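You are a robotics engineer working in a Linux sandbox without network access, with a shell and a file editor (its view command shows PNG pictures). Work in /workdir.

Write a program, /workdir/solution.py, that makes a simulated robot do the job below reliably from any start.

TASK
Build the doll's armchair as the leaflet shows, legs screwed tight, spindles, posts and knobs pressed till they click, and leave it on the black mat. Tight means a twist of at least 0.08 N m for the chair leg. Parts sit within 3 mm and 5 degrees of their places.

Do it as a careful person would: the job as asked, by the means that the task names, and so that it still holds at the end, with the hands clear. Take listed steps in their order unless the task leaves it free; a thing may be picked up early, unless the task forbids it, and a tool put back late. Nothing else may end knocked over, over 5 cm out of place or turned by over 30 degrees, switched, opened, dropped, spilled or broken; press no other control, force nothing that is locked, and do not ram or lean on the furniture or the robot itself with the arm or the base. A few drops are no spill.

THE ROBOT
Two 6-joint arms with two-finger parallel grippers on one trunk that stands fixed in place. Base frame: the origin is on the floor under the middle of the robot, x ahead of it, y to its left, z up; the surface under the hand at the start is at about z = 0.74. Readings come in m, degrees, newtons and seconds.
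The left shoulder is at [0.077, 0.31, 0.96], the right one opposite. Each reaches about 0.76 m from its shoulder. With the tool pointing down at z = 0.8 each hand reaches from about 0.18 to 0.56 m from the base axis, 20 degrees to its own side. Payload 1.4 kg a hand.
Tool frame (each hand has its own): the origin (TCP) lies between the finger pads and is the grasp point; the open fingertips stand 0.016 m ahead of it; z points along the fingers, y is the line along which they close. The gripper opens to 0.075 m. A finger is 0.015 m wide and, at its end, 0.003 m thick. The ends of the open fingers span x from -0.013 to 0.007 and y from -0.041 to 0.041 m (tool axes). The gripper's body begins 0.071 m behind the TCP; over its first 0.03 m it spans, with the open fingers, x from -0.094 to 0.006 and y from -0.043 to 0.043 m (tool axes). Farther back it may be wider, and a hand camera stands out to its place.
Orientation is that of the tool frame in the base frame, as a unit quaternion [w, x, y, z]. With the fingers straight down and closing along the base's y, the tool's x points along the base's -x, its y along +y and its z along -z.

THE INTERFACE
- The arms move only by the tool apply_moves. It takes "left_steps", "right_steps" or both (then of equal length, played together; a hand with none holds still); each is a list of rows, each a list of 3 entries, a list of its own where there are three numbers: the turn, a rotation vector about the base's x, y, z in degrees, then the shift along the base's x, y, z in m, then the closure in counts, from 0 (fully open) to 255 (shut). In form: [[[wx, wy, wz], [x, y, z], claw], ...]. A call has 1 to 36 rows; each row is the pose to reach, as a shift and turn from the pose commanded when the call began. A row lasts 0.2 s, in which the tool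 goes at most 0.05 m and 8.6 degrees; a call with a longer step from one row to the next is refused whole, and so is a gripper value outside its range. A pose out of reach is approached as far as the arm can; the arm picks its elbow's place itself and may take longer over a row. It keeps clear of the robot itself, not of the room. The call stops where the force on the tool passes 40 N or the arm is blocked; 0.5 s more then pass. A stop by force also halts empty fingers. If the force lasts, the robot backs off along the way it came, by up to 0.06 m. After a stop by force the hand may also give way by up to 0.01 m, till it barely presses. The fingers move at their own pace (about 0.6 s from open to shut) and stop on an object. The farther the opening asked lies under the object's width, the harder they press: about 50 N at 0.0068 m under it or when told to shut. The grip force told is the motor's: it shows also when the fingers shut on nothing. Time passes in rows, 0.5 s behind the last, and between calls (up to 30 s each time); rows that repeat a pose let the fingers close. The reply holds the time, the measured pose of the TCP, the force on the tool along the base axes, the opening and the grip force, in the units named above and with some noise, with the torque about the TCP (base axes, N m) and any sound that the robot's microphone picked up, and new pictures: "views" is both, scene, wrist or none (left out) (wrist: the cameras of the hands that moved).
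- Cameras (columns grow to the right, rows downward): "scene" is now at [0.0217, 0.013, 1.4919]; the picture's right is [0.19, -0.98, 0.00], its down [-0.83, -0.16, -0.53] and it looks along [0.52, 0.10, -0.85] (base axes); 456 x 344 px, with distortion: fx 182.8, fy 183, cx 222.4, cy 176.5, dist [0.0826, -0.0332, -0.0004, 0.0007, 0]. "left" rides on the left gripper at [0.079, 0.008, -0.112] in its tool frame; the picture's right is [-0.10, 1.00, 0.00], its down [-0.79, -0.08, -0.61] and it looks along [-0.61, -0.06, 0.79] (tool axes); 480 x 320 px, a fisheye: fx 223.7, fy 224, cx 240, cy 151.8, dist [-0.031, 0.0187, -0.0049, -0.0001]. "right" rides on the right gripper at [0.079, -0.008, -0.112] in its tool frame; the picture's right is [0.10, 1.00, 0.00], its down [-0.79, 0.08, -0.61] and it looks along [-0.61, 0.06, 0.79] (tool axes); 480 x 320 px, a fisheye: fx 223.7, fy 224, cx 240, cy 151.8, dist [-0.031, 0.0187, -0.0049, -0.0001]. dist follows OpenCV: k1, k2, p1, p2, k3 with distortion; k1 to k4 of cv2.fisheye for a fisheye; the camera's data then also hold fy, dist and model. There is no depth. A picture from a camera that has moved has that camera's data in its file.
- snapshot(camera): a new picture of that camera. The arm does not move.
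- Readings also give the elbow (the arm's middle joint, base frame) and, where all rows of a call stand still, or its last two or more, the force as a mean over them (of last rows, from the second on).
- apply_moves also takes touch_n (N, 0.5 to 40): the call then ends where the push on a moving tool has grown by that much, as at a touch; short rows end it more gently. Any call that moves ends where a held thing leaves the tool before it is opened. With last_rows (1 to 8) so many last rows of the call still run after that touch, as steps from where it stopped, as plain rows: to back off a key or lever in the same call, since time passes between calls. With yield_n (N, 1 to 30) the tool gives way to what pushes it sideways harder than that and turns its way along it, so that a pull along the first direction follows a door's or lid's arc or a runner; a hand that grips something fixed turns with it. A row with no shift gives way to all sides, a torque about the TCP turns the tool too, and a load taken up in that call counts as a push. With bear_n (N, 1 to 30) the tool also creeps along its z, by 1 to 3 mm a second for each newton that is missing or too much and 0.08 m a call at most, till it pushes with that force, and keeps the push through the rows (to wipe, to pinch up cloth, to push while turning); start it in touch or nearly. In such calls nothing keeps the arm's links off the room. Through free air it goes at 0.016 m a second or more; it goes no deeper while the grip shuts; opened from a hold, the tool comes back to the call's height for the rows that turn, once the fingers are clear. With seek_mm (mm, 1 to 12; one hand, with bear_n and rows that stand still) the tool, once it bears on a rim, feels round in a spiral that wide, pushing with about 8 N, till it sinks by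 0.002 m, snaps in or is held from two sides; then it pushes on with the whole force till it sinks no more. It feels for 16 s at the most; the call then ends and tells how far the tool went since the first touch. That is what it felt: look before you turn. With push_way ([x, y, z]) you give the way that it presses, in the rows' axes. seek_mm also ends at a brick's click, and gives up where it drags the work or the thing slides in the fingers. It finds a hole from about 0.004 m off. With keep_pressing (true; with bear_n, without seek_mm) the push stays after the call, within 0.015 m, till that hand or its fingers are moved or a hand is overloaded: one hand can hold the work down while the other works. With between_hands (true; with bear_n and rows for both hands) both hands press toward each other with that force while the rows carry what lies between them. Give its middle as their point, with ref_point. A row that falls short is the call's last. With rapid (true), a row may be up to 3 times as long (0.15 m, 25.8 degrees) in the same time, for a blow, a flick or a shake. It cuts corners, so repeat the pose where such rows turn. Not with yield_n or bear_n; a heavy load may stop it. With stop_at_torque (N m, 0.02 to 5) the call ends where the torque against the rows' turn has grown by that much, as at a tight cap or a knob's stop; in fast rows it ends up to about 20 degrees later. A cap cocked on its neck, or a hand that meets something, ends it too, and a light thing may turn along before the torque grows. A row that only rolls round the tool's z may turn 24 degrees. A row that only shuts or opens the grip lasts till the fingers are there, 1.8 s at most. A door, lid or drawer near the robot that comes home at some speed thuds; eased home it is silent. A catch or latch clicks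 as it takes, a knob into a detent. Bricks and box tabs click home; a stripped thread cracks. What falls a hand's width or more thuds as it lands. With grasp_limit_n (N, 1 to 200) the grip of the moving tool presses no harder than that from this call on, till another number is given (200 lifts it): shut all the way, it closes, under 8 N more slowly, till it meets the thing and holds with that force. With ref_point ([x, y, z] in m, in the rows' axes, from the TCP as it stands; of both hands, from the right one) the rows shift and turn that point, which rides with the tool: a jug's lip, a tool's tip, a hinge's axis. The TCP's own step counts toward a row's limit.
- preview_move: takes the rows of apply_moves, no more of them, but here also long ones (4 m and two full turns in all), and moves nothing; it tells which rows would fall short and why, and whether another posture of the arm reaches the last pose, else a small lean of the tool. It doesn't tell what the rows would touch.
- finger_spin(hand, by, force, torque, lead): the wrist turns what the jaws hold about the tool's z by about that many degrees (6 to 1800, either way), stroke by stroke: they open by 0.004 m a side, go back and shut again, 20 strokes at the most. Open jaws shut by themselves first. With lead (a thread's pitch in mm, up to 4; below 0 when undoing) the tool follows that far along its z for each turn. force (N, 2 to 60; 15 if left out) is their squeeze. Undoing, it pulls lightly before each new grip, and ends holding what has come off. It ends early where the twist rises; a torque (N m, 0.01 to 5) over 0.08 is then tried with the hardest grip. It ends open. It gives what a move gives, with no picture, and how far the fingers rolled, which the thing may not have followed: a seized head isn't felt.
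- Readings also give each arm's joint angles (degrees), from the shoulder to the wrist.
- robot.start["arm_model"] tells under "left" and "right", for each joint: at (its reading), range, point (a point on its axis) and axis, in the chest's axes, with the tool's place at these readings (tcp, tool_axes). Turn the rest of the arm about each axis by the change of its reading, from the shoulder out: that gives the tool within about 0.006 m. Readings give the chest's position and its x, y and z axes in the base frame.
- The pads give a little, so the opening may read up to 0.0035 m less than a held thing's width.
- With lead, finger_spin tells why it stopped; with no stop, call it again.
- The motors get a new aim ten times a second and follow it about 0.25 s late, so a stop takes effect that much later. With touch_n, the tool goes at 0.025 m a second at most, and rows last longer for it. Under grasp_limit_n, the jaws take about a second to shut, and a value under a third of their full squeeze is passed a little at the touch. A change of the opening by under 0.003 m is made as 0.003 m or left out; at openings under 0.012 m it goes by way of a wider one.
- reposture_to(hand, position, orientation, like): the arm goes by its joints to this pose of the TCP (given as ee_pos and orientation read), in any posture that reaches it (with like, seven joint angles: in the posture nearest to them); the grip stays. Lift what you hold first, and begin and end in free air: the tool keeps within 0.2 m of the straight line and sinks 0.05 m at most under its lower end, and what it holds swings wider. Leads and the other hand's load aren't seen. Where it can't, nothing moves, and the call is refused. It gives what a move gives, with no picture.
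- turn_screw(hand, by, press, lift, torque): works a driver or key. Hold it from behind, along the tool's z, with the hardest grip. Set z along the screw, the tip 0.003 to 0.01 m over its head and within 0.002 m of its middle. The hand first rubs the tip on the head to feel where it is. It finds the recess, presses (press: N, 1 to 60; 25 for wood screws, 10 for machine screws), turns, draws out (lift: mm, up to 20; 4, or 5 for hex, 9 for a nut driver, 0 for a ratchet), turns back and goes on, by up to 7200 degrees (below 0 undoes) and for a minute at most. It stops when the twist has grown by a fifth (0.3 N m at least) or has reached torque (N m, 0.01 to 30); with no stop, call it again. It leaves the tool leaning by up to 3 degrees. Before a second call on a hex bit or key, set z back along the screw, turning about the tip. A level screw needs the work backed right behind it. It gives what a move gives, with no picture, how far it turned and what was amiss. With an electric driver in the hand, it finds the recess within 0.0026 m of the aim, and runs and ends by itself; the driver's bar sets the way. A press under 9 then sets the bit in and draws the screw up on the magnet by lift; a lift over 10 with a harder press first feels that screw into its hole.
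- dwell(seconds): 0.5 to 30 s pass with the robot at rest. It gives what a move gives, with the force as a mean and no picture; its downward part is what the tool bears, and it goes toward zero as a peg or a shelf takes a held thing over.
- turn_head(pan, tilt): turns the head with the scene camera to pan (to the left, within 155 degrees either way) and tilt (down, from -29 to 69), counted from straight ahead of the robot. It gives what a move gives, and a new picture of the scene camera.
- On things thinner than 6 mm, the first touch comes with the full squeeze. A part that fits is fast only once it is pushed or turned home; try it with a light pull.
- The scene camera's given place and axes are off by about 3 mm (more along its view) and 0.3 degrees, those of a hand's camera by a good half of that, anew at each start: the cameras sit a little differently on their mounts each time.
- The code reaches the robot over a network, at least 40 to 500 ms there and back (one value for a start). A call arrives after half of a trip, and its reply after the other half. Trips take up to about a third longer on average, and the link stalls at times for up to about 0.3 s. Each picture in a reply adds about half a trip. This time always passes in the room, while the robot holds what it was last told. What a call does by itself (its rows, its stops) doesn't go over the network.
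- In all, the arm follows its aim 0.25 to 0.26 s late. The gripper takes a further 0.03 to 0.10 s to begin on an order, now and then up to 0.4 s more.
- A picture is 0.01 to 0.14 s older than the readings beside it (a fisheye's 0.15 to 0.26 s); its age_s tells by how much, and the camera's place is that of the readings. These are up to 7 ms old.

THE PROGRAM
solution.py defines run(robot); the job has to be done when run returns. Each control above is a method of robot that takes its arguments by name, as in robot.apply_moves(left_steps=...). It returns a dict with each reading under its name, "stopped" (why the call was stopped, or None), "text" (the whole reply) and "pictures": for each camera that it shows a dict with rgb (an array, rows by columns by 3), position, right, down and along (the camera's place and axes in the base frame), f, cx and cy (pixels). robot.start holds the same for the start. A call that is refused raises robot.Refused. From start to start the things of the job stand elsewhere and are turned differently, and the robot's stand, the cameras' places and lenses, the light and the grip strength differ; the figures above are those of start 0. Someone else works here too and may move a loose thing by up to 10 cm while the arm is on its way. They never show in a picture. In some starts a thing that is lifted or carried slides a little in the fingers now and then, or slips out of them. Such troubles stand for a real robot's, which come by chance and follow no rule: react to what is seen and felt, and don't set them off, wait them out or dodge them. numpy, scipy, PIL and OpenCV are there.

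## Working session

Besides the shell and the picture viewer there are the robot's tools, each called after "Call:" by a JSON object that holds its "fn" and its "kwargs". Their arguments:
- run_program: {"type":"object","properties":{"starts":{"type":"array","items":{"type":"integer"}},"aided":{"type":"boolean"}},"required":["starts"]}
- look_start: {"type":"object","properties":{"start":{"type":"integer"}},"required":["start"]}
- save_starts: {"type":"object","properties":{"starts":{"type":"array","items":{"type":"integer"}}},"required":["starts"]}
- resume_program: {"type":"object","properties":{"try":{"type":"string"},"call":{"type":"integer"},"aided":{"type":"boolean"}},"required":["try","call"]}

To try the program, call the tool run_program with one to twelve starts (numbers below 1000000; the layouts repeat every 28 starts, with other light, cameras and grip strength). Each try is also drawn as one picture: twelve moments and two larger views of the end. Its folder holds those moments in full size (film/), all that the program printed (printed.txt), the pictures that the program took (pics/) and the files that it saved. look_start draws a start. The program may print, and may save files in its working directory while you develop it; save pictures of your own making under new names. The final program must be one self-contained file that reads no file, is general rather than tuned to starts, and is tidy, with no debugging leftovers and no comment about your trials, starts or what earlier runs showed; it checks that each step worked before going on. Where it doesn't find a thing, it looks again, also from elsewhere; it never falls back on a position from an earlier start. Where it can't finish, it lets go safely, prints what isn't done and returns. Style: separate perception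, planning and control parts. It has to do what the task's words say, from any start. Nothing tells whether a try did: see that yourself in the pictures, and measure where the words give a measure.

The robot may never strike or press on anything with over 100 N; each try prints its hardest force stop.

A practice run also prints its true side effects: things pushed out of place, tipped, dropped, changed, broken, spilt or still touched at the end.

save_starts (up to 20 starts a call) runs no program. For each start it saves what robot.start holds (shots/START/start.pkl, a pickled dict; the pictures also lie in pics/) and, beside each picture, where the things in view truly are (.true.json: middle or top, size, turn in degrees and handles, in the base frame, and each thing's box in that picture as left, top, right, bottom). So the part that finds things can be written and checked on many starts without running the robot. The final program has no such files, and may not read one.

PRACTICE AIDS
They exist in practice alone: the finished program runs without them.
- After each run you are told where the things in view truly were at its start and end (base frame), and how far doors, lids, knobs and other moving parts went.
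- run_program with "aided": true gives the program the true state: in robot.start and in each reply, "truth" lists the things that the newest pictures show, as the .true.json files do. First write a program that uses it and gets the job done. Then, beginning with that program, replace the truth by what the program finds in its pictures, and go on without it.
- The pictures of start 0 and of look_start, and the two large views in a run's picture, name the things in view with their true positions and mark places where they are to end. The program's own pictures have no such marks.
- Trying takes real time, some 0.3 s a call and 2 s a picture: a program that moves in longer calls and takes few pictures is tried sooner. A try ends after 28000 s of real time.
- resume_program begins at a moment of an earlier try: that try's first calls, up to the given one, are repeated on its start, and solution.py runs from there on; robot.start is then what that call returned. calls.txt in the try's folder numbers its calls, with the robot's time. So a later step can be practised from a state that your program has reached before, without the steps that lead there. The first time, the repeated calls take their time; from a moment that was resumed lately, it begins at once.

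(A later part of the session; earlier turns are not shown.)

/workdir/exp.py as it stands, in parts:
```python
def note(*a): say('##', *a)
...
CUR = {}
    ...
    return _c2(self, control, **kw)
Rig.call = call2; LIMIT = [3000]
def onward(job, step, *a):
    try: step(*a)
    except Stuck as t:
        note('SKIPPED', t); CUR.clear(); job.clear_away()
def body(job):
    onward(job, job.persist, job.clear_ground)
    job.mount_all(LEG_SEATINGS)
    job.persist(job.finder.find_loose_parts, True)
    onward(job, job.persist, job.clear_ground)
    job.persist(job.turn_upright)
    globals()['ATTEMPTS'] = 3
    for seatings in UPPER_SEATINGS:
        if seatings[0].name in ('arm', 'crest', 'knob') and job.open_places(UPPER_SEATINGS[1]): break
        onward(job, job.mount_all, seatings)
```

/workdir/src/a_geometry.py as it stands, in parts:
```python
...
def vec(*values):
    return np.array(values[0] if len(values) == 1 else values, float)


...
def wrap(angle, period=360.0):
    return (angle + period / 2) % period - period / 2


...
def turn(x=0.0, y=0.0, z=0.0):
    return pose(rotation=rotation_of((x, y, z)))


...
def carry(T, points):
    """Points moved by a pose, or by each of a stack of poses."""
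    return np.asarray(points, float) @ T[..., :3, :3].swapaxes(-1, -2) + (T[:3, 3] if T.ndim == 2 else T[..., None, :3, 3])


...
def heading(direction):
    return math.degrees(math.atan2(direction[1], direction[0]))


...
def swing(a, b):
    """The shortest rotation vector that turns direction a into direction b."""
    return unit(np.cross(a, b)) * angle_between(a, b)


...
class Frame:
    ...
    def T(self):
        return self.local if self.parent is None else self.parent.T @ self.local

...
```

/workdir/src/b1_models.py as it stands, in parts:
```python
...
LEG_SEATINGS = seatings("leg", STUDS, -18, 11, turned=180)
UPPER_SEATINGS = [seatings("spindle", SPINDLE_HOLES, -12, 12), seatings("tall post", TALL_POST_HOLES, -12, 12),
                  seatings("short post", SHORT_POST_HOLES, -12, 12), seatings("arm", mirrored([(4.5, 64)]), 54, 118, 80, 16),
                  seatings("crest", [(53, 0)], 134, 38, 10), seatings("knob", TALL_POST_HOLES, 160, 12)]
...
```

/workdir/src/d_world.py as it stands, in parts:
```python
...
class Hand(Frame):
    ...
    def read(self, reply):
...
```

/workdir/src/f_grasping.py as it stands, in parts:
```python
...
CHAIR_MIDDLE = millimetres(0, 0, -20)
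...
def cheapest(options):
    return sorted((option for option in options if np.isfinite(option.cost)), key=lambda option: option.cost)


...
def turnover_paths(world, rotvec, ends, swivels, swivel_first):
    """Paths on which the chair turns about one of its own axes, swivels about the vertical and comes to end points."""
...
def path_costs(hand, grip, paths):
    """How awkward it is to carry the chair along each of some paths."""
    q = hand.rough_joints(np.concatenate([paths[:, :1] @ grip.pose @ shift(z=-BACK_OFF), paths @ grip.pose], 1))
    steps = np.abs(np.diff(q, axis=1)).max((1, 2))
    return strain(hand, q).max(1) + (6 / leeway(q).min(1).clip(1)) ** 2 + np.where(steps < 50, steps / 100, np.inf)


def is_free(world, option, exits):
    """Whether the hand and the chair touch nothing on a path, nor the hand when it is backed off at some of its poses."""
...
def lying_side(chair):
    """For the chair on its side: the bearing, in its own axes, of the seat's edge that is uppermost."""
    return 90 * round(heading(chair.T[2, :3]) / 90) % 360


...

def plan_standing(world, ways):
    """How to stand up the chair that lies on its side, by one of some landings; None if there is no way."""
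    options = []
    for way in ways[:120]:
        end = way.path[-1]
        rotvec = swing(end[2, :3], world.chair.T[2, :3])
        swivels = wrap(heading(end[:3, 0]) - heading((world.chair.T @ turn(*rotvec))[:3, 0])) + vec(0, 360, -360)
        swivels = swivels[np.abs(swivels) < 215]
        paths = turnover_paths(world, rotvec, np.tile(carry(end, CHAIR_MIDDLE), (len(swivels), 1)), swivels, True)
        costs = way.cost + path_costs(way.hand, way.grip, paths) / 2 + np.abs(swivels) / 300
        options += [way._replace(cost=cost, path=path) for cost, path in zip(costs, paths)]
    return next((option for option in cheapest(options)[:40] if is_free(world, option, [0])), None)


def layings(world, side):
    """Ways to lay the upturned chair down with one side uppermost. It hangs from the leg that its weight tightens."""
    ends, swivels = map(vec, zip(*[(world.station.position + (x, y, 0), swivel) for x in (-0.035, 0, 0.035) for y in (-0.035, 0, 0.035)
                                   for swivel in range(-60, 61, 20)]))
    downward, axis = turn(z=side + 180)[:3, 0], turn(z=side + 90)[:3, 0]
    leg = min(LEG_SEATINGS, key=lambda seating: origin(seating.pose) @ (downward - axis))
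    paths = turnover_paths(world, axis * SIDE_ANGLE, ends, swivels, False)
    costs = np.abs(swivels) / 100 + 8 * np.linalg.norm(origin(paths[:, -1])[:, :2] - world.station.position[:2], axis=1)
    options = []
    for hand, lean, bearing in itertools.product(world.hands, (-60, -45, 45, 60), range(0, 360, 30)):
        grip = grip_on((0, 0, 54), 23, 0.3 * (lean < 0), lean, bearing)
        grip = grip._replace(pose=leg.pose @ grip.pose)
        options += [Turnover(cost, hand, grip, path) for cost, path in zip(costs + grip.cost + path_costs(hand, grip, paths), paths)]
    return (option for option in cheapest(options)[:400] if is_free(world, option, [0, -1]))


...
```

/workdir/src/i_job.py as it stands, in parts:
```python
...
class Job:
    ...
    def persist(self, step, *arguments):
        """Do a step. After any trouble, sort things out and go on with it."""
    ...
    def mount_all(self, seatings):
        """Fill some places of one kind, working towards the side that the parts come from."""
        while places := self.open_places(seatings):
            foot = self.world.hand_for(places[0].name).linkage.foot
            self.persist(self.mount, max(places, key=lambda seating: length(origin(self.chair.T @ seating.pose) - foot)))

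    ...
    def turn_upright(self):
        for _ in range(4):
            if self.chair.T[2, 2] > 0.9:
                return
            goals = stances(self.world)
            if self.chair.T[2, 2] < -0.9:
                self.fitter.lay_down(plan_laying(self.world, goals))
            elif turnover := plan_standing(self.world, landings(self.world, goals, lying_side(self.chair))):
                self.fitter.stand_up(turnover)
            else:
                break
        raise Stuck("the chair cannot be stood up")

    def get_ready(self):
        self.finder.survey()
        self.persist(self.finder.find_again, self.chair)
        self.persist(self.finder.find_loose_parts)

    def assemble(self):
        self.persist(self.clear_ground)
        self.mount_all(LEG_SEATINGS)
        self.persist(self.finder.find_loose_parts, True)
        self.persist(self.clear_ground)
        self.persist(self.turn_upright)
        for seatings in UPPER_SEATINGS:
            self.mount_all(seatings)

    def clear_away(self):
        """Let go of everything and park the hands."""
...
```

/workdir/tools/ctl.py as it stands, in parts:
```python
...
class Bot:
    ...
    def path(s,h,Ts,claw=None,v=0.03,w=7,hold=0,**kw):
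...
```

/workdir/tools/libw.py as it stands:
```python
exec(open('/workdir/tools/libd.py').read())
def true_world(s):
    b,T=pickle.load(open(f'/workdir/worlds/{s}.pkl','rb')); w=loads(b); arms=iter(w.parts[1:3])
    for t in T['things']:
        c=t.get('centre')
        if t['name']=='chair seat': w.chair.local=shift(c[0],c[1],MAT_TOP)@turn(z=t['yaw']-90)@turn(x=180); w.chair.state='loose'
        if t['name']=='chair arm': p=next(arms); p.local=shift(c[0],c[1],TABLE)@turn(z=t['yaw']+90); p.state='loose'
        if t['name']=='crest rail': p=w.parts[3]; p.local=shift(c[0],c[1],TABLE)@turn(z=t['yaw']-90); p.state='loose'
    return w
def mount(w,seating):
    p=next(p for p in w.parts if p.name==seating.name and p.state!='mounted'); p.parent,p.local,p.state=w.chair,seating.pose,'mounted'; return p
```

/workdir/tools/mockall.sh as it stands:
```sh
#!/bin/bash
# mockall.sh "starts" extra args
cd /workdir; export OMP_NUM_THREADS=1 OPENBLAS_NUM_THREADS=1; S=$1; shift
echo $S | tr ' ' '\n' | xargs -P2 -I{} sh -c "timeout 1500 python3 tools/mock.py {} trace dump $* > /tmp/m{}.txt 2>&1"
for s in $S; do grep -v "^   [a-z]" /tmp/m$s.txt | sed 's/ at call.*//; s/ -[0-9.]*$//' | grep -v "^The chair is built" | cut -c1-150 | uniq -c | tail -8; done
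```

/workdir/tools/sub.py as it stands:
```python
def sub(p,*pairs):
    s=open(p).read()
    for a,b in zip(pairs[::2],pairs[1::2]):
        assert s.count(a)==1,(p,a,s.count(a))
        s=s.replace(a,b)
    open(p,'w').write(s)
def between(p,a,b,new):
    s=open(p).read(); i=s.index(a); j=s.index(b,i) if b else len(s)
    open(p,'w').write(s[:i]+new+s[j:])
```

```bash
cd /workdir; cat > /tmp/e5.py <<'E'
exec(open('tools/sub.py').read())
sub('src/i_job.py','''    def assemble(self):
        self.persist(self.clear_ground)
        self.mount_all(LEG_SEATINGS)
        self.persist(self.finder.find_loose_parts, True)
        self.persist(self.clear_ground)
        self.persist(self.turn_upright)
        for seatings in UPPER_SEATINGS:
            self.mount_all(seatings)
''','''    def try_to(self, step, *arguments):
        """Do a step that only makes the later ones easier."""
        try:
            self.persist(step, *arguments)
        except Stuck:
            self.clear_away()

    def assemble(self):
        self.try_to(self.clear_ground)
        self.mount_all(LEG_SEATINGS)
        self.try_to(self.finder.find_loose_parts, True)
        self.try_to(self.clear_ground)
        self.persist(self.turn_upright)
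        for seatings in UPPER_SEATINGS:
            self.mount_all(seatings)
        self.clear_away()
        self.persist(self.fitter.look, ["scene"], self.chair)
''','self.persist(self.finder.find_loose_parts)\n','self.try_to(self.finder.find_loose_parts)\n')
between('src/f_grasping.py','def plan_standing(world, ways):','def layings','''def plan_standing(world, ways, tried=120):
    """How to stand up the chair that lies on its side, by one of the first so many landings; None if there is no way."""
    options = []
    for way in ways[:tried]:
        end = way.path[-1]
        rotvec = swing(end[2, :3], world.chair.T[2, :3])
        swivels = wrap(heading(end[:3, 0]) - heading((world.chair.T @ turn(*rotvec))[:3, 0])) + vec(0, 360, -360)
        swivels = swivels[np.abs(swivels) < 215]
        paths = turnover_paths(world, rotvec, np.tile(carry(end, CHAIR_MIDDLE), (len(swivels), 1)), swivels, True)
        costs = way.cost + path_costs(way.hand, way.grip, paths) / 2 + np.abs(swivels) / 300
        options += [way._replace(cost=cost, path=path) for cost, path in zip(costs, paths)]
    return next((option for option in cheapest(options)[:tried // 3] if is_free(world, option, [0])), None)


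''')
sub('src/i_job.py','lying_side(self.chair))):','lying_side(self.chair)), 900):')
between('exp.py','def onward(',None,'''def body(job):
    try: job.assemble()
    except Stuck as t: note('GIVING UP', t); CUR.clear()
''')
sub('exp.py','LIMIT = [3000]','LIMIT = [3300]')
E
python3 /tmp/e5.py; cat /tmp/all1.txt | cut -c1-130 | grep -v "^ *1 start.* ok\|^$" | head -50; grep -n "def apply_moves" -A32 tools/mock.py | cut -c1-200 | head -60
```

```text
      1 start 0: robot 1241s calls 594 pics 174 cpu 262 takes 23 true mounted 16 yaw 60 [-0.011 -0.   ]
      1 start 1: robot 1146s calls 547 pics 162 cpu 124 takes 21 true mounted 16 yaw -75 [-0.011 -0.023]
      1 start 2: robot 1134s calls 549 pics 168 cpu 189 takes 21 true mounted 16 yaw -75 [-0.001 -0.012]
      1 start 3: robot 1233s calls 599 pics 172 cpu 442 takes 25 true mounted 16 yaw -30 [-0.011  0.   ]
      1 start 4: robot 1197s calls 596 pics 176 cpu 271 takes 24 true mounted 16 yaw -45 [-0.    -0.001]
      1 start 5: robot 1048s calls 511 pics 158 cpu 106 takes 19 true mounted 16 yaw -75 [-0.001 -0.012]
      1 start 6: robot 1072s calls 528 pics 155 cpu 151 takes 20 true mounted 16 yaw -45 [-0. -0.]
      1 start 7: robot 1212s calls 598 pics 176 cpu 328 takes 24 true mounted 16 yaw -45 [-0.    0.01]
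      1 start 8: robot 1122s calls 537 pics 162 cpu 321 takes 20 true mounted 16 yaw -75 [-0.001 -0.011]
      1 start 9: robot 1068s calls 525 pics 160 cpu 102 takes 20 true mounted 16 yaw -45 [-0.    -0.001]
      1 start 10: robot 1105s calls 532 pics 162 cpu 195 takes 20 true mounted 16 yaw -75 [-0.012  0.011]
      1 start 11: robot 1117s calls 531 pics 162 cpu 126 takes 20 true mounted 16 yaw -75 [ 0.011 -0.023]
      1 start 12: robot 1182s calls 562 pics 168 cpu 180 takes 22 true mounted 16 yaw -60 [ 0.    -0.011]
      1 start 13: robot 1144s calls 550 pics 166 cpu 116 takes 21 true mounted 16 yaw -75 [-0.012 -0.022]
      1 start 14: robot 1140s calls 557 pics 163 cpu 213 takes 22 true mounted 16 yaw -45 [ 0. -0.]
      1 start 15: robot 1104s calls 547 pics 164 cpu 93 takes 21 true mounted 16 yaw -45 [-0. -0.]
      1 start 16: robot 1149s calls 555 pics 162 cpu 158 takes 22 true mounted 16 yaw -30 [-0.011  0.   ]
      1 start 17: robot 1024s calls 509 pics 153 cpu 116 takes 19 true mounted 16 yaw -30 [-0.011  0.   ]
      6 Trouble: no way to bring the knob to its place
      1 Giving up: no way to bring the knob to its place
      1 Not done: 2 x knob
      1 start 18: robot 980s calls 479 pics 146 cpu 71 takes 17 true mounted 14 yaw -75 [-0.011 -0.001]
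      1 start 19: robot 1104s calls 530 pics 160 cpu 80 takes 20 true mounted 16 yaw -75 [ 0.011 -0.023]
      1 start 20: robot 1088s calls 534 pics 156 cpu 98 takes 21 true mounted 16 yaw -30 [-0.011  0.   ]
      1 start 21: robot 1064s calls 521 pics 154 cpu 97 takes 20 true mounted 16 yaw -30 [-0.011  0.001]
      1 start 22: robot 1208s calls 562 pics 160 cpu 128 takes 22 true mounted 16 yaw 0 [-0.022 -0.011]
      1 start 23: robot 1236s calls 583 pics 171 cpu 148 takes 23 true mounted 16 yaw -60 [-0.    -0.012]
      1 start 24: robot 1259s calls 602 pics 180 cpu 247 takes 24 true mounted 16 yaw -30 [-0.011 -0.001]
      1 start 25: robot 1185s calls 550 pics 162 cpu 147 takes 22 true mounted 16 yaw 0 [-0.022 -0.011]
      1 start 26: robot 1129s calls 552 pics 163 cpu 136 takes 22 true mounted 16 yaw -45 [-0. -0.]
      1 start 27: robot 1036s calls 507 pics 152 cpu 61 takes 19 true mounted 16 yaw -45 [-0.  0.]
56:    def apply_moves(s,**kw):
57-        text=''; stopped=None
58-        for h in s.w.hands:
59-            rows=kw.get(h.side+'_steps')
60-            if not rows: continue
61-            assert 1<=len(rows)<=36; base=s.cmd[h]; last=np.zeros(6); b=next(x for x in s.rig.world.hands if x.side==h.side); servo=s.rig.servos[b]
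62-            for r,d,claw in rows:
63-                assert length(vec(r)-last[:3])<=8.6 and length(vec(d)-last[3:])<=0.05; last=np.r_[r,d]; s.t+=0.2
64-                s.cmd[h]=pose(origin(base)+d,rotation_of(r)@base[:3,:3]); aim=h.linkage.joints(s.cmd[h]); before=h.T
65-                if np.isnan(aim).any(): print('MOCK: unreachable aim'); continue
66-                if (len(rows)>8 and claw==s.claw[h] and (s.leg.get(h) or length(vec(r))>1e-3) or r is rows[-1][0]):
67-                    aim=aim-servo.load(h.q); s.place(h,np.clip(h.q,aim-FRICTION,aim+FRICTION),h.width)
68-                if h in s.leg:
69-                    leg=s.leg[h]; a=-rotvec_of(h.T[:3,:3]@before[:3,:3].T)[2]; over=max(leg.turned+a-1080,0); leg.turned+=a-over
70-                    s.w.chair.local=turn_about(leg.position,(0,0,-over))@s.w.chair.local
71-                if claw!=s.claw[h]:
72-                    s.claw[h]=claw; width=float(np.interp(claw,(0,100,190,255),(.075,.0461,.019,0)))
73-                    if claw==255:
74-                        width,p,y=s.pinched(h)
75-                        if p is not None and p.name=='leg' and p.state=='mounted':
76-                            if servo_screwing(): s.leg[h]=p; p=None
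77-                            else: p=s.w.chair
78-                        if p is not None:
79-                            p.attach(h); p.local=shift(y=-y)@p.local; p.state,h.held='held',p; s.takes+=1; s.carried[h]=0
80-                    else:
81-                        s.leg.pop(h,None)
82-                        if h.held: s.drop(h)
83-                    s.place(h,h.q,width)
84-            if h.held:
85-                s.carried[h]+=1; f=s.faults.get(s.takes)
86-                if f=='slide' and s.carried[h]==3: h.held.local=turn(y=12)@shift(z=0.005)@h.held.local; print('MOCK: slide',h.held.name)
87-                if f=='slip' and s.carried[h]==3:
88-                    p=h.held; s.drop(h); s.place(h,h.q,0.0); stopped='slipped'; print('MOCK: slip',p.name)
```

```bash
cd /workdir; sed -n 89,110p tools/mock.py | cut -c1-220; time tools/mockall.sh "18 8" fast
```

```text
                    if p is not s.w.chair: s.scatter(p,p.middle,0.15)
            if h.held and servo.push is not None and servo.push[0][2]<-10 and s.seat_of(h.held): text='heard: click'
            for name,things in () if 'fast' in sys.argv else (('hand',h.things[:4]),('load',s.w.assembly(h.held) if h.held else [])):
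                own=s.w.assembly(h.held) if h.held else []
                obs=[t for t in s.w.surroundings()+s.w.other(h).things if t not in own and t is not s.leg.get(h) and (name=='hand' or t.name in('finger','housing','camera','link','leaflet'))]
                for t in things:
                    for o in obs:
                        c=clearance(carry_probes(t.T[None],t.probes),[o])[0]
                        if c<-0.0015: print(f'MOCK: touch {h.side} {t.name} - {o.name} {1000*c:.1f} at call {s.n}')
        s.t+=0.9; s.n+=1; r=s.reply(text); r['stopped']=stopped; return r
    def turn_head(s,**k): return s.reply()
    def snapshot(s,camera):
        s.t+=0.7; s.n+=1; s.pics+=1; r=s.reply(); w=s.w; pic=dict(s.start['pictures'][camera])
        if s.faults.get(s.takes+1)=='move':
            h=w.hands[camera=='right']; near=[p for p in w.parts if p.state=='loose' and length(p.middle-h.position)<0.08]
            if near: s.scatter(near[0],near[0].middle,0.08); print('MOCK: moved',near[0].name); del s.faults[s.takes+1]
        v=w.view(camera,pic); T=v.T; pic.update(position=origin(T),right=T[:3,0],down=T[:3,1],along=T[:3,2])
        if s.vision:
            px=np.stack(np.meshgrid(*[np.arange(n) for n in v.size]),-1); rays=v.rays(px)
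            rg,ti=cast(v.position,rays.reshape(-1,3),w.scene(v)); rg=rg.reshape(px.shape[:2]); ti=ti.reshape(px.shape[:2]+(3,))
            ti=np.where(np.isnan(ti),np.where(np.isfinite(rg)[...,None],(0.5,0.1,-0.25),(0.2,-0.15,0.02)),ti)+(-0.25,0.17,4.45/4)
            g=4*ti[...,2]-(ti[...,0]-ti[...,1])/3; rgb=np.exp(np.stack([g+ti[...,0],g,g-ti[...,1]],-1))
      6 Trouble: the spindle is not in its hole
      1 Giving up: the spindle is not in its hole
      1 Not done: 3 x spindle, 2 x tall post, 2 x short post, 2 x arm, 1 x crest, 2 x knob
      1 start 18: robot 828s calls 371 pics 105 cpu 71 takes 8 true mounted 4 yaw -75 [-0.011 -0.001]
      6 Trouble: the spindle is not in its hole
      1 Giving up: the spindle is not in its hole
      1 Not done: 3 x spindle, 2 x tall post, 2 x short post, 2 x arm, 1 x crest, 2 x knob
      1 start 8: robot 817s calls 369 pics 106 cpu 90 takes 8 true mounted 4 yaw -75 [-0.001 -0.011]
real	1m35.063s
user	2m33.880s
sys	0m7.690s
```

```bash
cd /workdir; ls; wc -l src/*.py tools/mock.py; sed -n 40,125p tools/mock.py
```

```text
__pycache__
bak
exp.py
exp1.py
exp2.py
old
pics
runs
shots
solution.py
src
start0
t1.py
t10.py
t11.py
t12.py
t13.py
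t14.py
t15.py
t16.py
t17.py
t18.py
t19.py
t2.py
t20.py
t21.py
t22.py
t23.py
t24.py
t25.py
t26.py
t3.py
t4.py
t5.py
t6.py
t7.py
t8.py
t9.py
tools
view
worlds
   361 src/a_geometry.py
   131 src/b1_models.py
    76 src/b2_kinematics.py
   305 src/c_vision.py
   367 src/d_world.py
   142 src/e_planning.py
   450 src/f_grasping.py
   208 src/g_control.py
   142 src/h1_skills.py
   162 src/h2_finding.py
   215 src/h3_fitting.py
   192 src/i_job.py
   162 tools/mock.py
  2913 total
        return best
    def seat_of(s,p):
        for x in ALL:
            o=carry(inverse(s.w.chair.T@x.pose),p.position)
            if x.name==p.name and length(o[:2])<0.005 and o[2]<x.mouths[0]: return x
    def drop(s,h):
        p,h.held=h.held,None; p.attach(None); x=s.seat_of(p); w=s.w
        if x: p.parent,p.local,p.state=w.chair,x.pose,'mounted'; return
        p.state='loose'; best=None
        for rest in w.rests(p):
            a=angle_between(p.T[2,:3],rest[2,:3]) if not isinstance(p.shapes[0],Turning) else abs(p.T[2,2]-rest[2,2])
            if best is None or a<best[0]: best=(a,rest)
        k=2 if isinstance(p.shapes[0],Turning) and abs(best[1][2,2])<.9 else int(np.abs(best[1][2,:2]).argmin())
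        yaw=heading(p.T[:3,k])-heading(best[1][:3,k]); m=p.middle
        if p is w.chair and best[1][2,2]>.9 and best[0]>4: p.local=lowering(p.T,h.T,lying_side(p),best[0])[0]; m=p.middle
        p.local=shift(m[0],m[1],w.floor_at(m))@turn(z=yaw)@best[1]
    def apply_moves(s,**kw):
        text=''; stopped=None
        for h in s.w.hands:
            rows=kw.get(h.side+'_steps')
            if not rows: continue
            assert 1<=len(rows)<=36; base=s.cmd[h]; last=np.zeros(6); b=next(x for x in s.rig.world.hands if x.side==h.side); servo=s.rig.servos[b]
            for r,d,claw in rows:
                assert length(vec(r)-last[:3])<=8.6 and length(vec(d)-last[3:])<=0.05; last=np.r_[r,d]; s.t+=0.2
                s.cmd[h]=pose(origin(base)+d,rotation_of(r)@base[:3,:3]); aim=h.linkage.joints(s.cmd[h]); before=h.T
                if np.isnan(aim).any(): print('MOCK: unreachable aim'); continue
                if (len(rows)>8 and claw==s.claw[h] and (s.leg.get(h) or length(vec(r))>1e-3) or r is rows[-1][0]):
                    aim=aim-servo.load(h.q); s.place(h,np.clip(h.q,aim-FRICTION,aim+FRICTION),h.width)
                if h in s.leg:
                    leg=s.leg[h]; a=-rotvec_of(h.T[:3,:3]@before[:3,:3].T)[2]; over=max(leg.turned+a-1080,0); leg.turned+=a-over
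                    s.w.chair.local=turn_about(leg.position,(0,0,-over))@s.w.chair.local
                if claw!=s.claw[h]:
                    s.claw[h]=claw; width=float(np.interp(claw,(0,100,190,255),(.075,.0461,.019,0)))
                    if claw==255:
                        width,p,y=s.pinched(h)
                        if p is not None and p.name=='leg' and p.state=='mounted':
                            if servo_screwing(): s.leg[h]=p; p=None
                            else: p=s.w.chair
                        if p is not None:
                            p.attach(h); p.local=shift(y=-y)@p.local; p.state,h.held='held',p; s.takes+=1; s.carried[h]=0
                    else:
                        s.leg.pop(h,None)
                        if h.held: s.drop(h)
                    s.place(h,h.q,width)
            if h.held:
                s.carried[h]+=1; f=s.faults.get(s.takes)
                if f=='slide' and s.carried[h]==3: h.held.local=turn(y=12)@shift(z=0.005)@h.held.local; print('MOCK: slide',h.held.name)
                if f=='slip' and s.carried[h]==3:
                    p=h.held; s.drop(h); s.place(h,h.q,0.0); stopped='slipped'; print('MOCK: slip',p.name)
                    if p is not s.w.chair: s.scatter(p,p.middle,0.15)
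            if h.held and servo.push is not None and servo.push[0][2]<-10 and s.seat_of(h.held): text='heard: click'
            for name,things in () if 'fast' in sys.argv else (('hand',h.things[:4]),('load',s.w.assembly(h.held) if h.held else [])):
                own=s.w.assembly(h.held) if h.held else []
                obs=[t for t in s.w.surroundings()+s.w.other(h).things if t not in own and t is not s.leg.get(h) and (name=='hand' or t.name in('finger','housing','camera','link','leaflet'))]
                for t in things:
                    for o in obs:
                        c=clearance(carry_probes(t.T[None],t.probes),[o])[0]
                        if c<-0.0015: print(f'MOCK: touch {h.side} {t.name} - {o.name} {1000*c:.1f} at call {s.n}')
        s.t+=0.9; s.n+=1; r=s.reply(text); r['stopped']=stopped; return r
    def turn_head(s,**k): return s.reply()
    def snapshot(s,camera):
        s.t+=0.7; s.n+=1; s.pics+=1; r=s.reply(); w=s.w; pic=dict(s.start['pictures'][camera])
        if s.faults.get(s.takes+1)=='move':
            h=w.hands[camera=='right']; near=[p for p in w.parts if p.state=='loose' and length(p.middle-h.position)<0.08]
            if near: s.scatter(near[0],near[0].middle,0.08); print('MOCK: moved',near[0].name); del s.faults[s.takes+1]
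        v=w.view(camera,pic); T=v.T; pic.update(position=origin(T),right=T[:3,0],down=T[:3,1],along=T[:3,2])
        if s.vision:
            px=np.stack(np.meshgrid(*[np.arange(n) for n in v.size]),-1); rays=v.rays(px)
            rg,ti=cast(v.position,rays.reshape(-1,3),w.scene(v)); rg=rg.reshape(px.shape[:2]); ti=ti.reshape(px.shape[:2]+(3,))
            ti=np.where(np.isnan(ti),np.where(np.isfinite(rg)[...,None],(0.5,0.1,-0.25),(0.2,-0.15,0.02)),ti)+(-0.25,0.17,4.45/4)
            g=4*ti[...,2]-(ti[...,0]-ti[...,1])/3; rgb=np.exp(np.stack([g+ti[...,0],g,g-ti[...,1]],-1))
            P=rays*np.minimum(rg,3)[...,None]; nrm=unit(np.cross(np.roll(P,-1,0)-P,np.roll(P,-1,1)-P))
            rgb=rgb*(0.75+0.25*np.abs(nrm@unit(vec(.3,.2,1))))[...,None]-6
            pic['rgb']=np.clip(cv2.GaussianBlur(rgb.astype(np.float32),(0,0),0.7)+s.rng.normal(0,1.5,rgb.shape),0,255).astype(np.uint8)
        r['pictures']={camera:pic}; return r
def servo_screwing(): return any(f.name=='screw' for f in traceback.extract_stack())
def blind(m):
    def twin(w,p):
        c=[t for t in m.w.parts if t.name==p.name]; return min(c,key=lambda t:length(t.middle-p.middle))
    def track(w,pictures,subjects=(),least=0):
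        missing=[]
        for p in subjects:
            t=twin(w,p)
            if length(t.middle-p.middle)>0.015: missing.append(p); continue
            T=t.T
            if isinstance(p.shapes[0],Turning): T=T@turn(z=heading((inverse(T)@p.T)[:3,0]))
```

```bash
cd /workdir; cat src/g_control.py
```

```text
# ======================================================================================
# Control: driving soft joints with friction to true poses.
# ======================================================================================

STIFFNESS = np.radians(vec(80, 80, 80, 10, 10, 10))
FRICTION = vec(0.35, 0.55, 0.75, 0.65, 0.6, 0.55)
FULL_OPENING = 0.075


def claw_for(width):
    return int(np.interp(width, (0, 0.019, 0.0461, FULL_OPENING), (255, 190, 100, 0)))


def wind_up(linkage, q, force, point):
    """How many degrees the joints must be aimed past their place to exert a force at a point given in the tool's axes."""
    lever = linkage.tool(q)[:3, :3] @ point
    return linkage.jacobian(q).T @ np.r_[np.cross(lever, force), force] / STIFFNESS


class Servo:
    """Keeps track of what one arm was told, and aims its joints past their places by what friction takes."""

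    def __init__(self, hand):
        self.hand, self.claw, self.trail = hand, 0, []
        self.bias, self.friction = np.zeros(6), FRICTION.copy()
        self.forget()

    def load(self, q):
        """The wind-up for the force that the hand is to exert."""
        return np.zeros(6) if self.push is None else wind_up(self.hand.linkage, q, *self.push)

    def aims(self, path):
        """Joint aims for a path of joint vectors."""
        q, lag, out = self.hand.q, self.aim - self.hand.q - self.load(self.hand.q), []
        for step in path:
            lag = np.clip(lag + 5 * (step - q), self.bias - self.friction, self.bias + self.friction)
            out.append(step + lag + self.load(step))
            q = step
        return out

    def correction(self, goal, joints):
        """An aim that brings the chosen joints to the goal and leaves the others stuck."""
        q = self.hand.q
        way = np.sign(goal - q) * joints
        lag = self.aim - q - self.load(q) - self.bias
        lag = np.where(way == 0, lag, way * np.maximum(way * lag, 0.8 * self.friction))
        return q + (goal - q) * joints + lag + self.bias + self.load(q)

    def learn(self, way):
        """After a free move: how far the joints that moved this way stayed behind their aims."""
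        lag = self.aim - self.hand.q - self.load(self.hand.q)
        miss = (lag - self.bias - way * self.friction) * np.abs(way)
        if not self.sure:
            self.aim = self.sent = self.aim - miss
            self.sure = bool(np.abs(way).sum() >= 4)
        elif np.abs(miss).max() < 2:
            self.bias += 0.15 * miss
            self.friction = np.clip(self.friction + 0.08 * miss * way, 0.5 * FRICTION, 2 * FRICTION)

    def forget(self, reached=None):
        """The robot changed the aim by itself: to where the arm is, or to the last of so many rows that were in reach."""
        self.aim = self.sent = self.hand.q + self.bias if reached is None or self.push is None else self.trail[reached]
        self.queue, self.push, self.sure = [], None, False

    def enqueue(self, aims):
        self.queue += [(np.clip(aim, JOINT_LIMITS[:, 0] + 0.5, JOINT_LIMITS[:, 1] - 0.5), self.claw) for aim in aims]
        self.aim = self.queue[-1][0]

    def rows(self):
        """Rows for as much of the queue as one call takes."""
        base = last = self.hand.linkage.tool(self.sent)
        rows, self.trail = [], [self.sent]
        while self.queue and len(rows) < 36:
            aim, claw = self.queue[0]
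            T = self.hand.linkage.tool(aim)
            rotvec = rotvec_of(T[:3, :3] @ base[:3, :3].T)
            if length(rotvec) > 150:
                break
            if gap(last, T)[0] > 0.048 or length(rotvec - (rows[-1][0] if rows else 0)) > 8.4:
                self.queue.insert(0, ((self.sent + aim) / 2, claw))
                continue
            rows.append([rotvec.tolist(), (origin(T) - origin(base)).tolist(), claw])
            self.sent, last = self.queue.pop(0)[0], T
            self.trail.append(self.sent)
        return rows


def paced(hand, corners, step):
    """Joint vectors along straight ways through the corners, about step metres or a row's turn apart, easing in and out."""
    corners = np.vstack([hand.q, *corners])
    tools = hand.linkage.tool(corners)
    spans = np.maximum(np.linalg.norm(np.radians(np.diff(corners, axis=0)) * JOINT_LEVERS, axis=1) / step,
                       [gap(*pair)[1] / 7.3 + 1e-6 for pair in zip(tools, tools[1:])])
    marks = np.r_[0, np.cumsum(spans)]
    count = math.ceil(marks[-1]) + 2
    lengths = np.minimum(1, np.minimum(np.arange(count) + 1, count - np.arange(count)) / 3)
    along = np.cumsum(lengths) / lengths.sum() * marks[-1]
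    return list(np.stack([np.interp(along, marks, column) for column in corners.T], 1))


class Rig:
    """The robot's controls, in terms of true poses."""

    def __init__(self, robot, world):
        self.robot, self.world = robot, world
        self.servos = {hand: Servo(hand) for hand in world.hands}
        self.clicked = False

    def call(self, control, **arguments):
        try:
            reply = getattr(self.robot, control)(**arguments)
        except self.robot.Refused as refusal:
            for servo in self.servos.values():
                servo.forget()
            raise Stuck(f"{control} was refused: {refusal}") from refusal
        if "left_ee_pos" in reply:
            for hand in self.world.hands:
                hand.read(reply)
        self.clicked |= "click" in reply["text"] or "snap" in reply["text"].replace("snapshot", "")
        return reply

    def play(self, hand, aims, later=False):
        """Send joint aims, now or along with the next ones. Tells why the robot stopped, if it did."""
        servo = self.servos[hand]
        servo.enqueue(aims)
        while servo.queue and not later:
            reply = self.call("apply_moves", **{hand.side + "_steps": servo.rows()})
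            if reply["stopped"]:
                servo.forget()
                return reply["stopped"]
            if short := re.search(r"out of reach.*?row (\d+).*", reply["text"]):
                servo.forget(int(short[1]) - 1)
                return short[0]
        return None

    def sweep(self, hand, corners, step, free=True):
        path, servo = paced(hand, corners, step), self.servos[hand]
        stopped = self.play(hand, servo.aims(path))
        if free and not stopped:
            last = path[-1] - path[max(len(path) - 4, 0)]
            servo.learn(np.sign(last) * (np.abs(last) > 0.5))
        return stopped

    def glide(self, hand, *poses, step=0.012, free=True):
        """Move the tool on straight lines through these poses."""
        corners, last = [], hand.T
        for T in poses:
            distance, angle = gap(last, T)
            count = int(max(distance / 0.015, angle / 5)) + 1
            corners += [blend(last, T, (i + 1) / count) for i in range(count)]
            last = T
        corners = hand.joints_for(np.array(corners))
        free_play = leeway(corners)
        if free_play[-1] < -3 or (free_play < -3).sum() > 2:
            raise Stuck(f"a straight move is out of the {hand.side} hand's reach")
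        return self.sweep(hand, np.clip(corners[free_play >= -3], *JOINT_LIMITS.T), step, free)

    def travel(self, hand, T, step=0.04):
        """Take the tool to a pose by a free way."""
        goal = hand.joints_for(T)
        if leeway(goal) < 0:
            raise Stuck(f"a pose is out of the {hand.side} hand's reach")
        stopped = self.sweep(hand, Space(self.world, hand).route(goal), step)
        miss = length(np.radians(goal - hand.q) * JOINT_LEVERS)
        if stopped or miss < 0.012:
            return stopped
        if miss > 0.025:
            self.servos[hand].forget()
        return self.sweep(hand, [goal], step)

    def settle(self, hand, T, points=((0, 0, 0.01),), within=0.0006, slack=0.002, tries=5):
        """Nudge the joints until points of the tool are level with where this pose has them, and about as high."""
        servo = self.servos[hand]
        for _ in range(tries):
            miss = carry(T, points) - carry(hand.T, points)
            if np.abs(miss[:, :2]).max() < within and np.abs(miss[:, 2]).max() < slack and gap(T, hand.T)[1] < 1.0:
                return True
            goal = hand.joints_for(T)
            if leeway(goal) < 0:
                return False
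            joints = np.abs(np.radians(goal - hand.q)) * JOINT_LEVERS > within / 3
            if self.play(hand, [servo.correction(goal, joints)] * 2):
                return False
        return False

    def exert(self, hand, force=None, point=None, rows=2, later=False):
        """Wind the joints up so that the hand exerts a force at a point that rides with it; with no force, relax."""
        servo = self.servos[hand]
        relaxed = servo.aim - servo.load(hand.q)
        if force is None:
            relaxed = np.clip(relaxed, hand.q + servo.bias - servo.friction, hand.q + servo.bias + servo.friction)
        servo.push = None if force is None else (vec(force), carry(inverse(hand.T), point))
        return self.play(hand, list(np.linspace(servo.aim, relaxed + servo.load(hand.q), rows + 1)[1:]), later)

    @staticmethod
    def aim_for(hand, force, point):
        """The pose at which a hand is aimed while it exerts a force at a point."""
        return hand.linkage.tool(hand.q + wind_up(hand.linkage, hand.q, force, carry(inverse(hand.T), point))) @ hand.error_at(hand.q)

    def set_opening(self, hand, width, later=False):
        servo = self.servos[hand]
        servo.claw = claw_for(width)
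        return self.play(hand, [servo.aim] * 2, later)

    def pictures(self, *cameras):
        return {name: self.call("snapshot", camera=name)["pictures"][name] for name in cameras}
```

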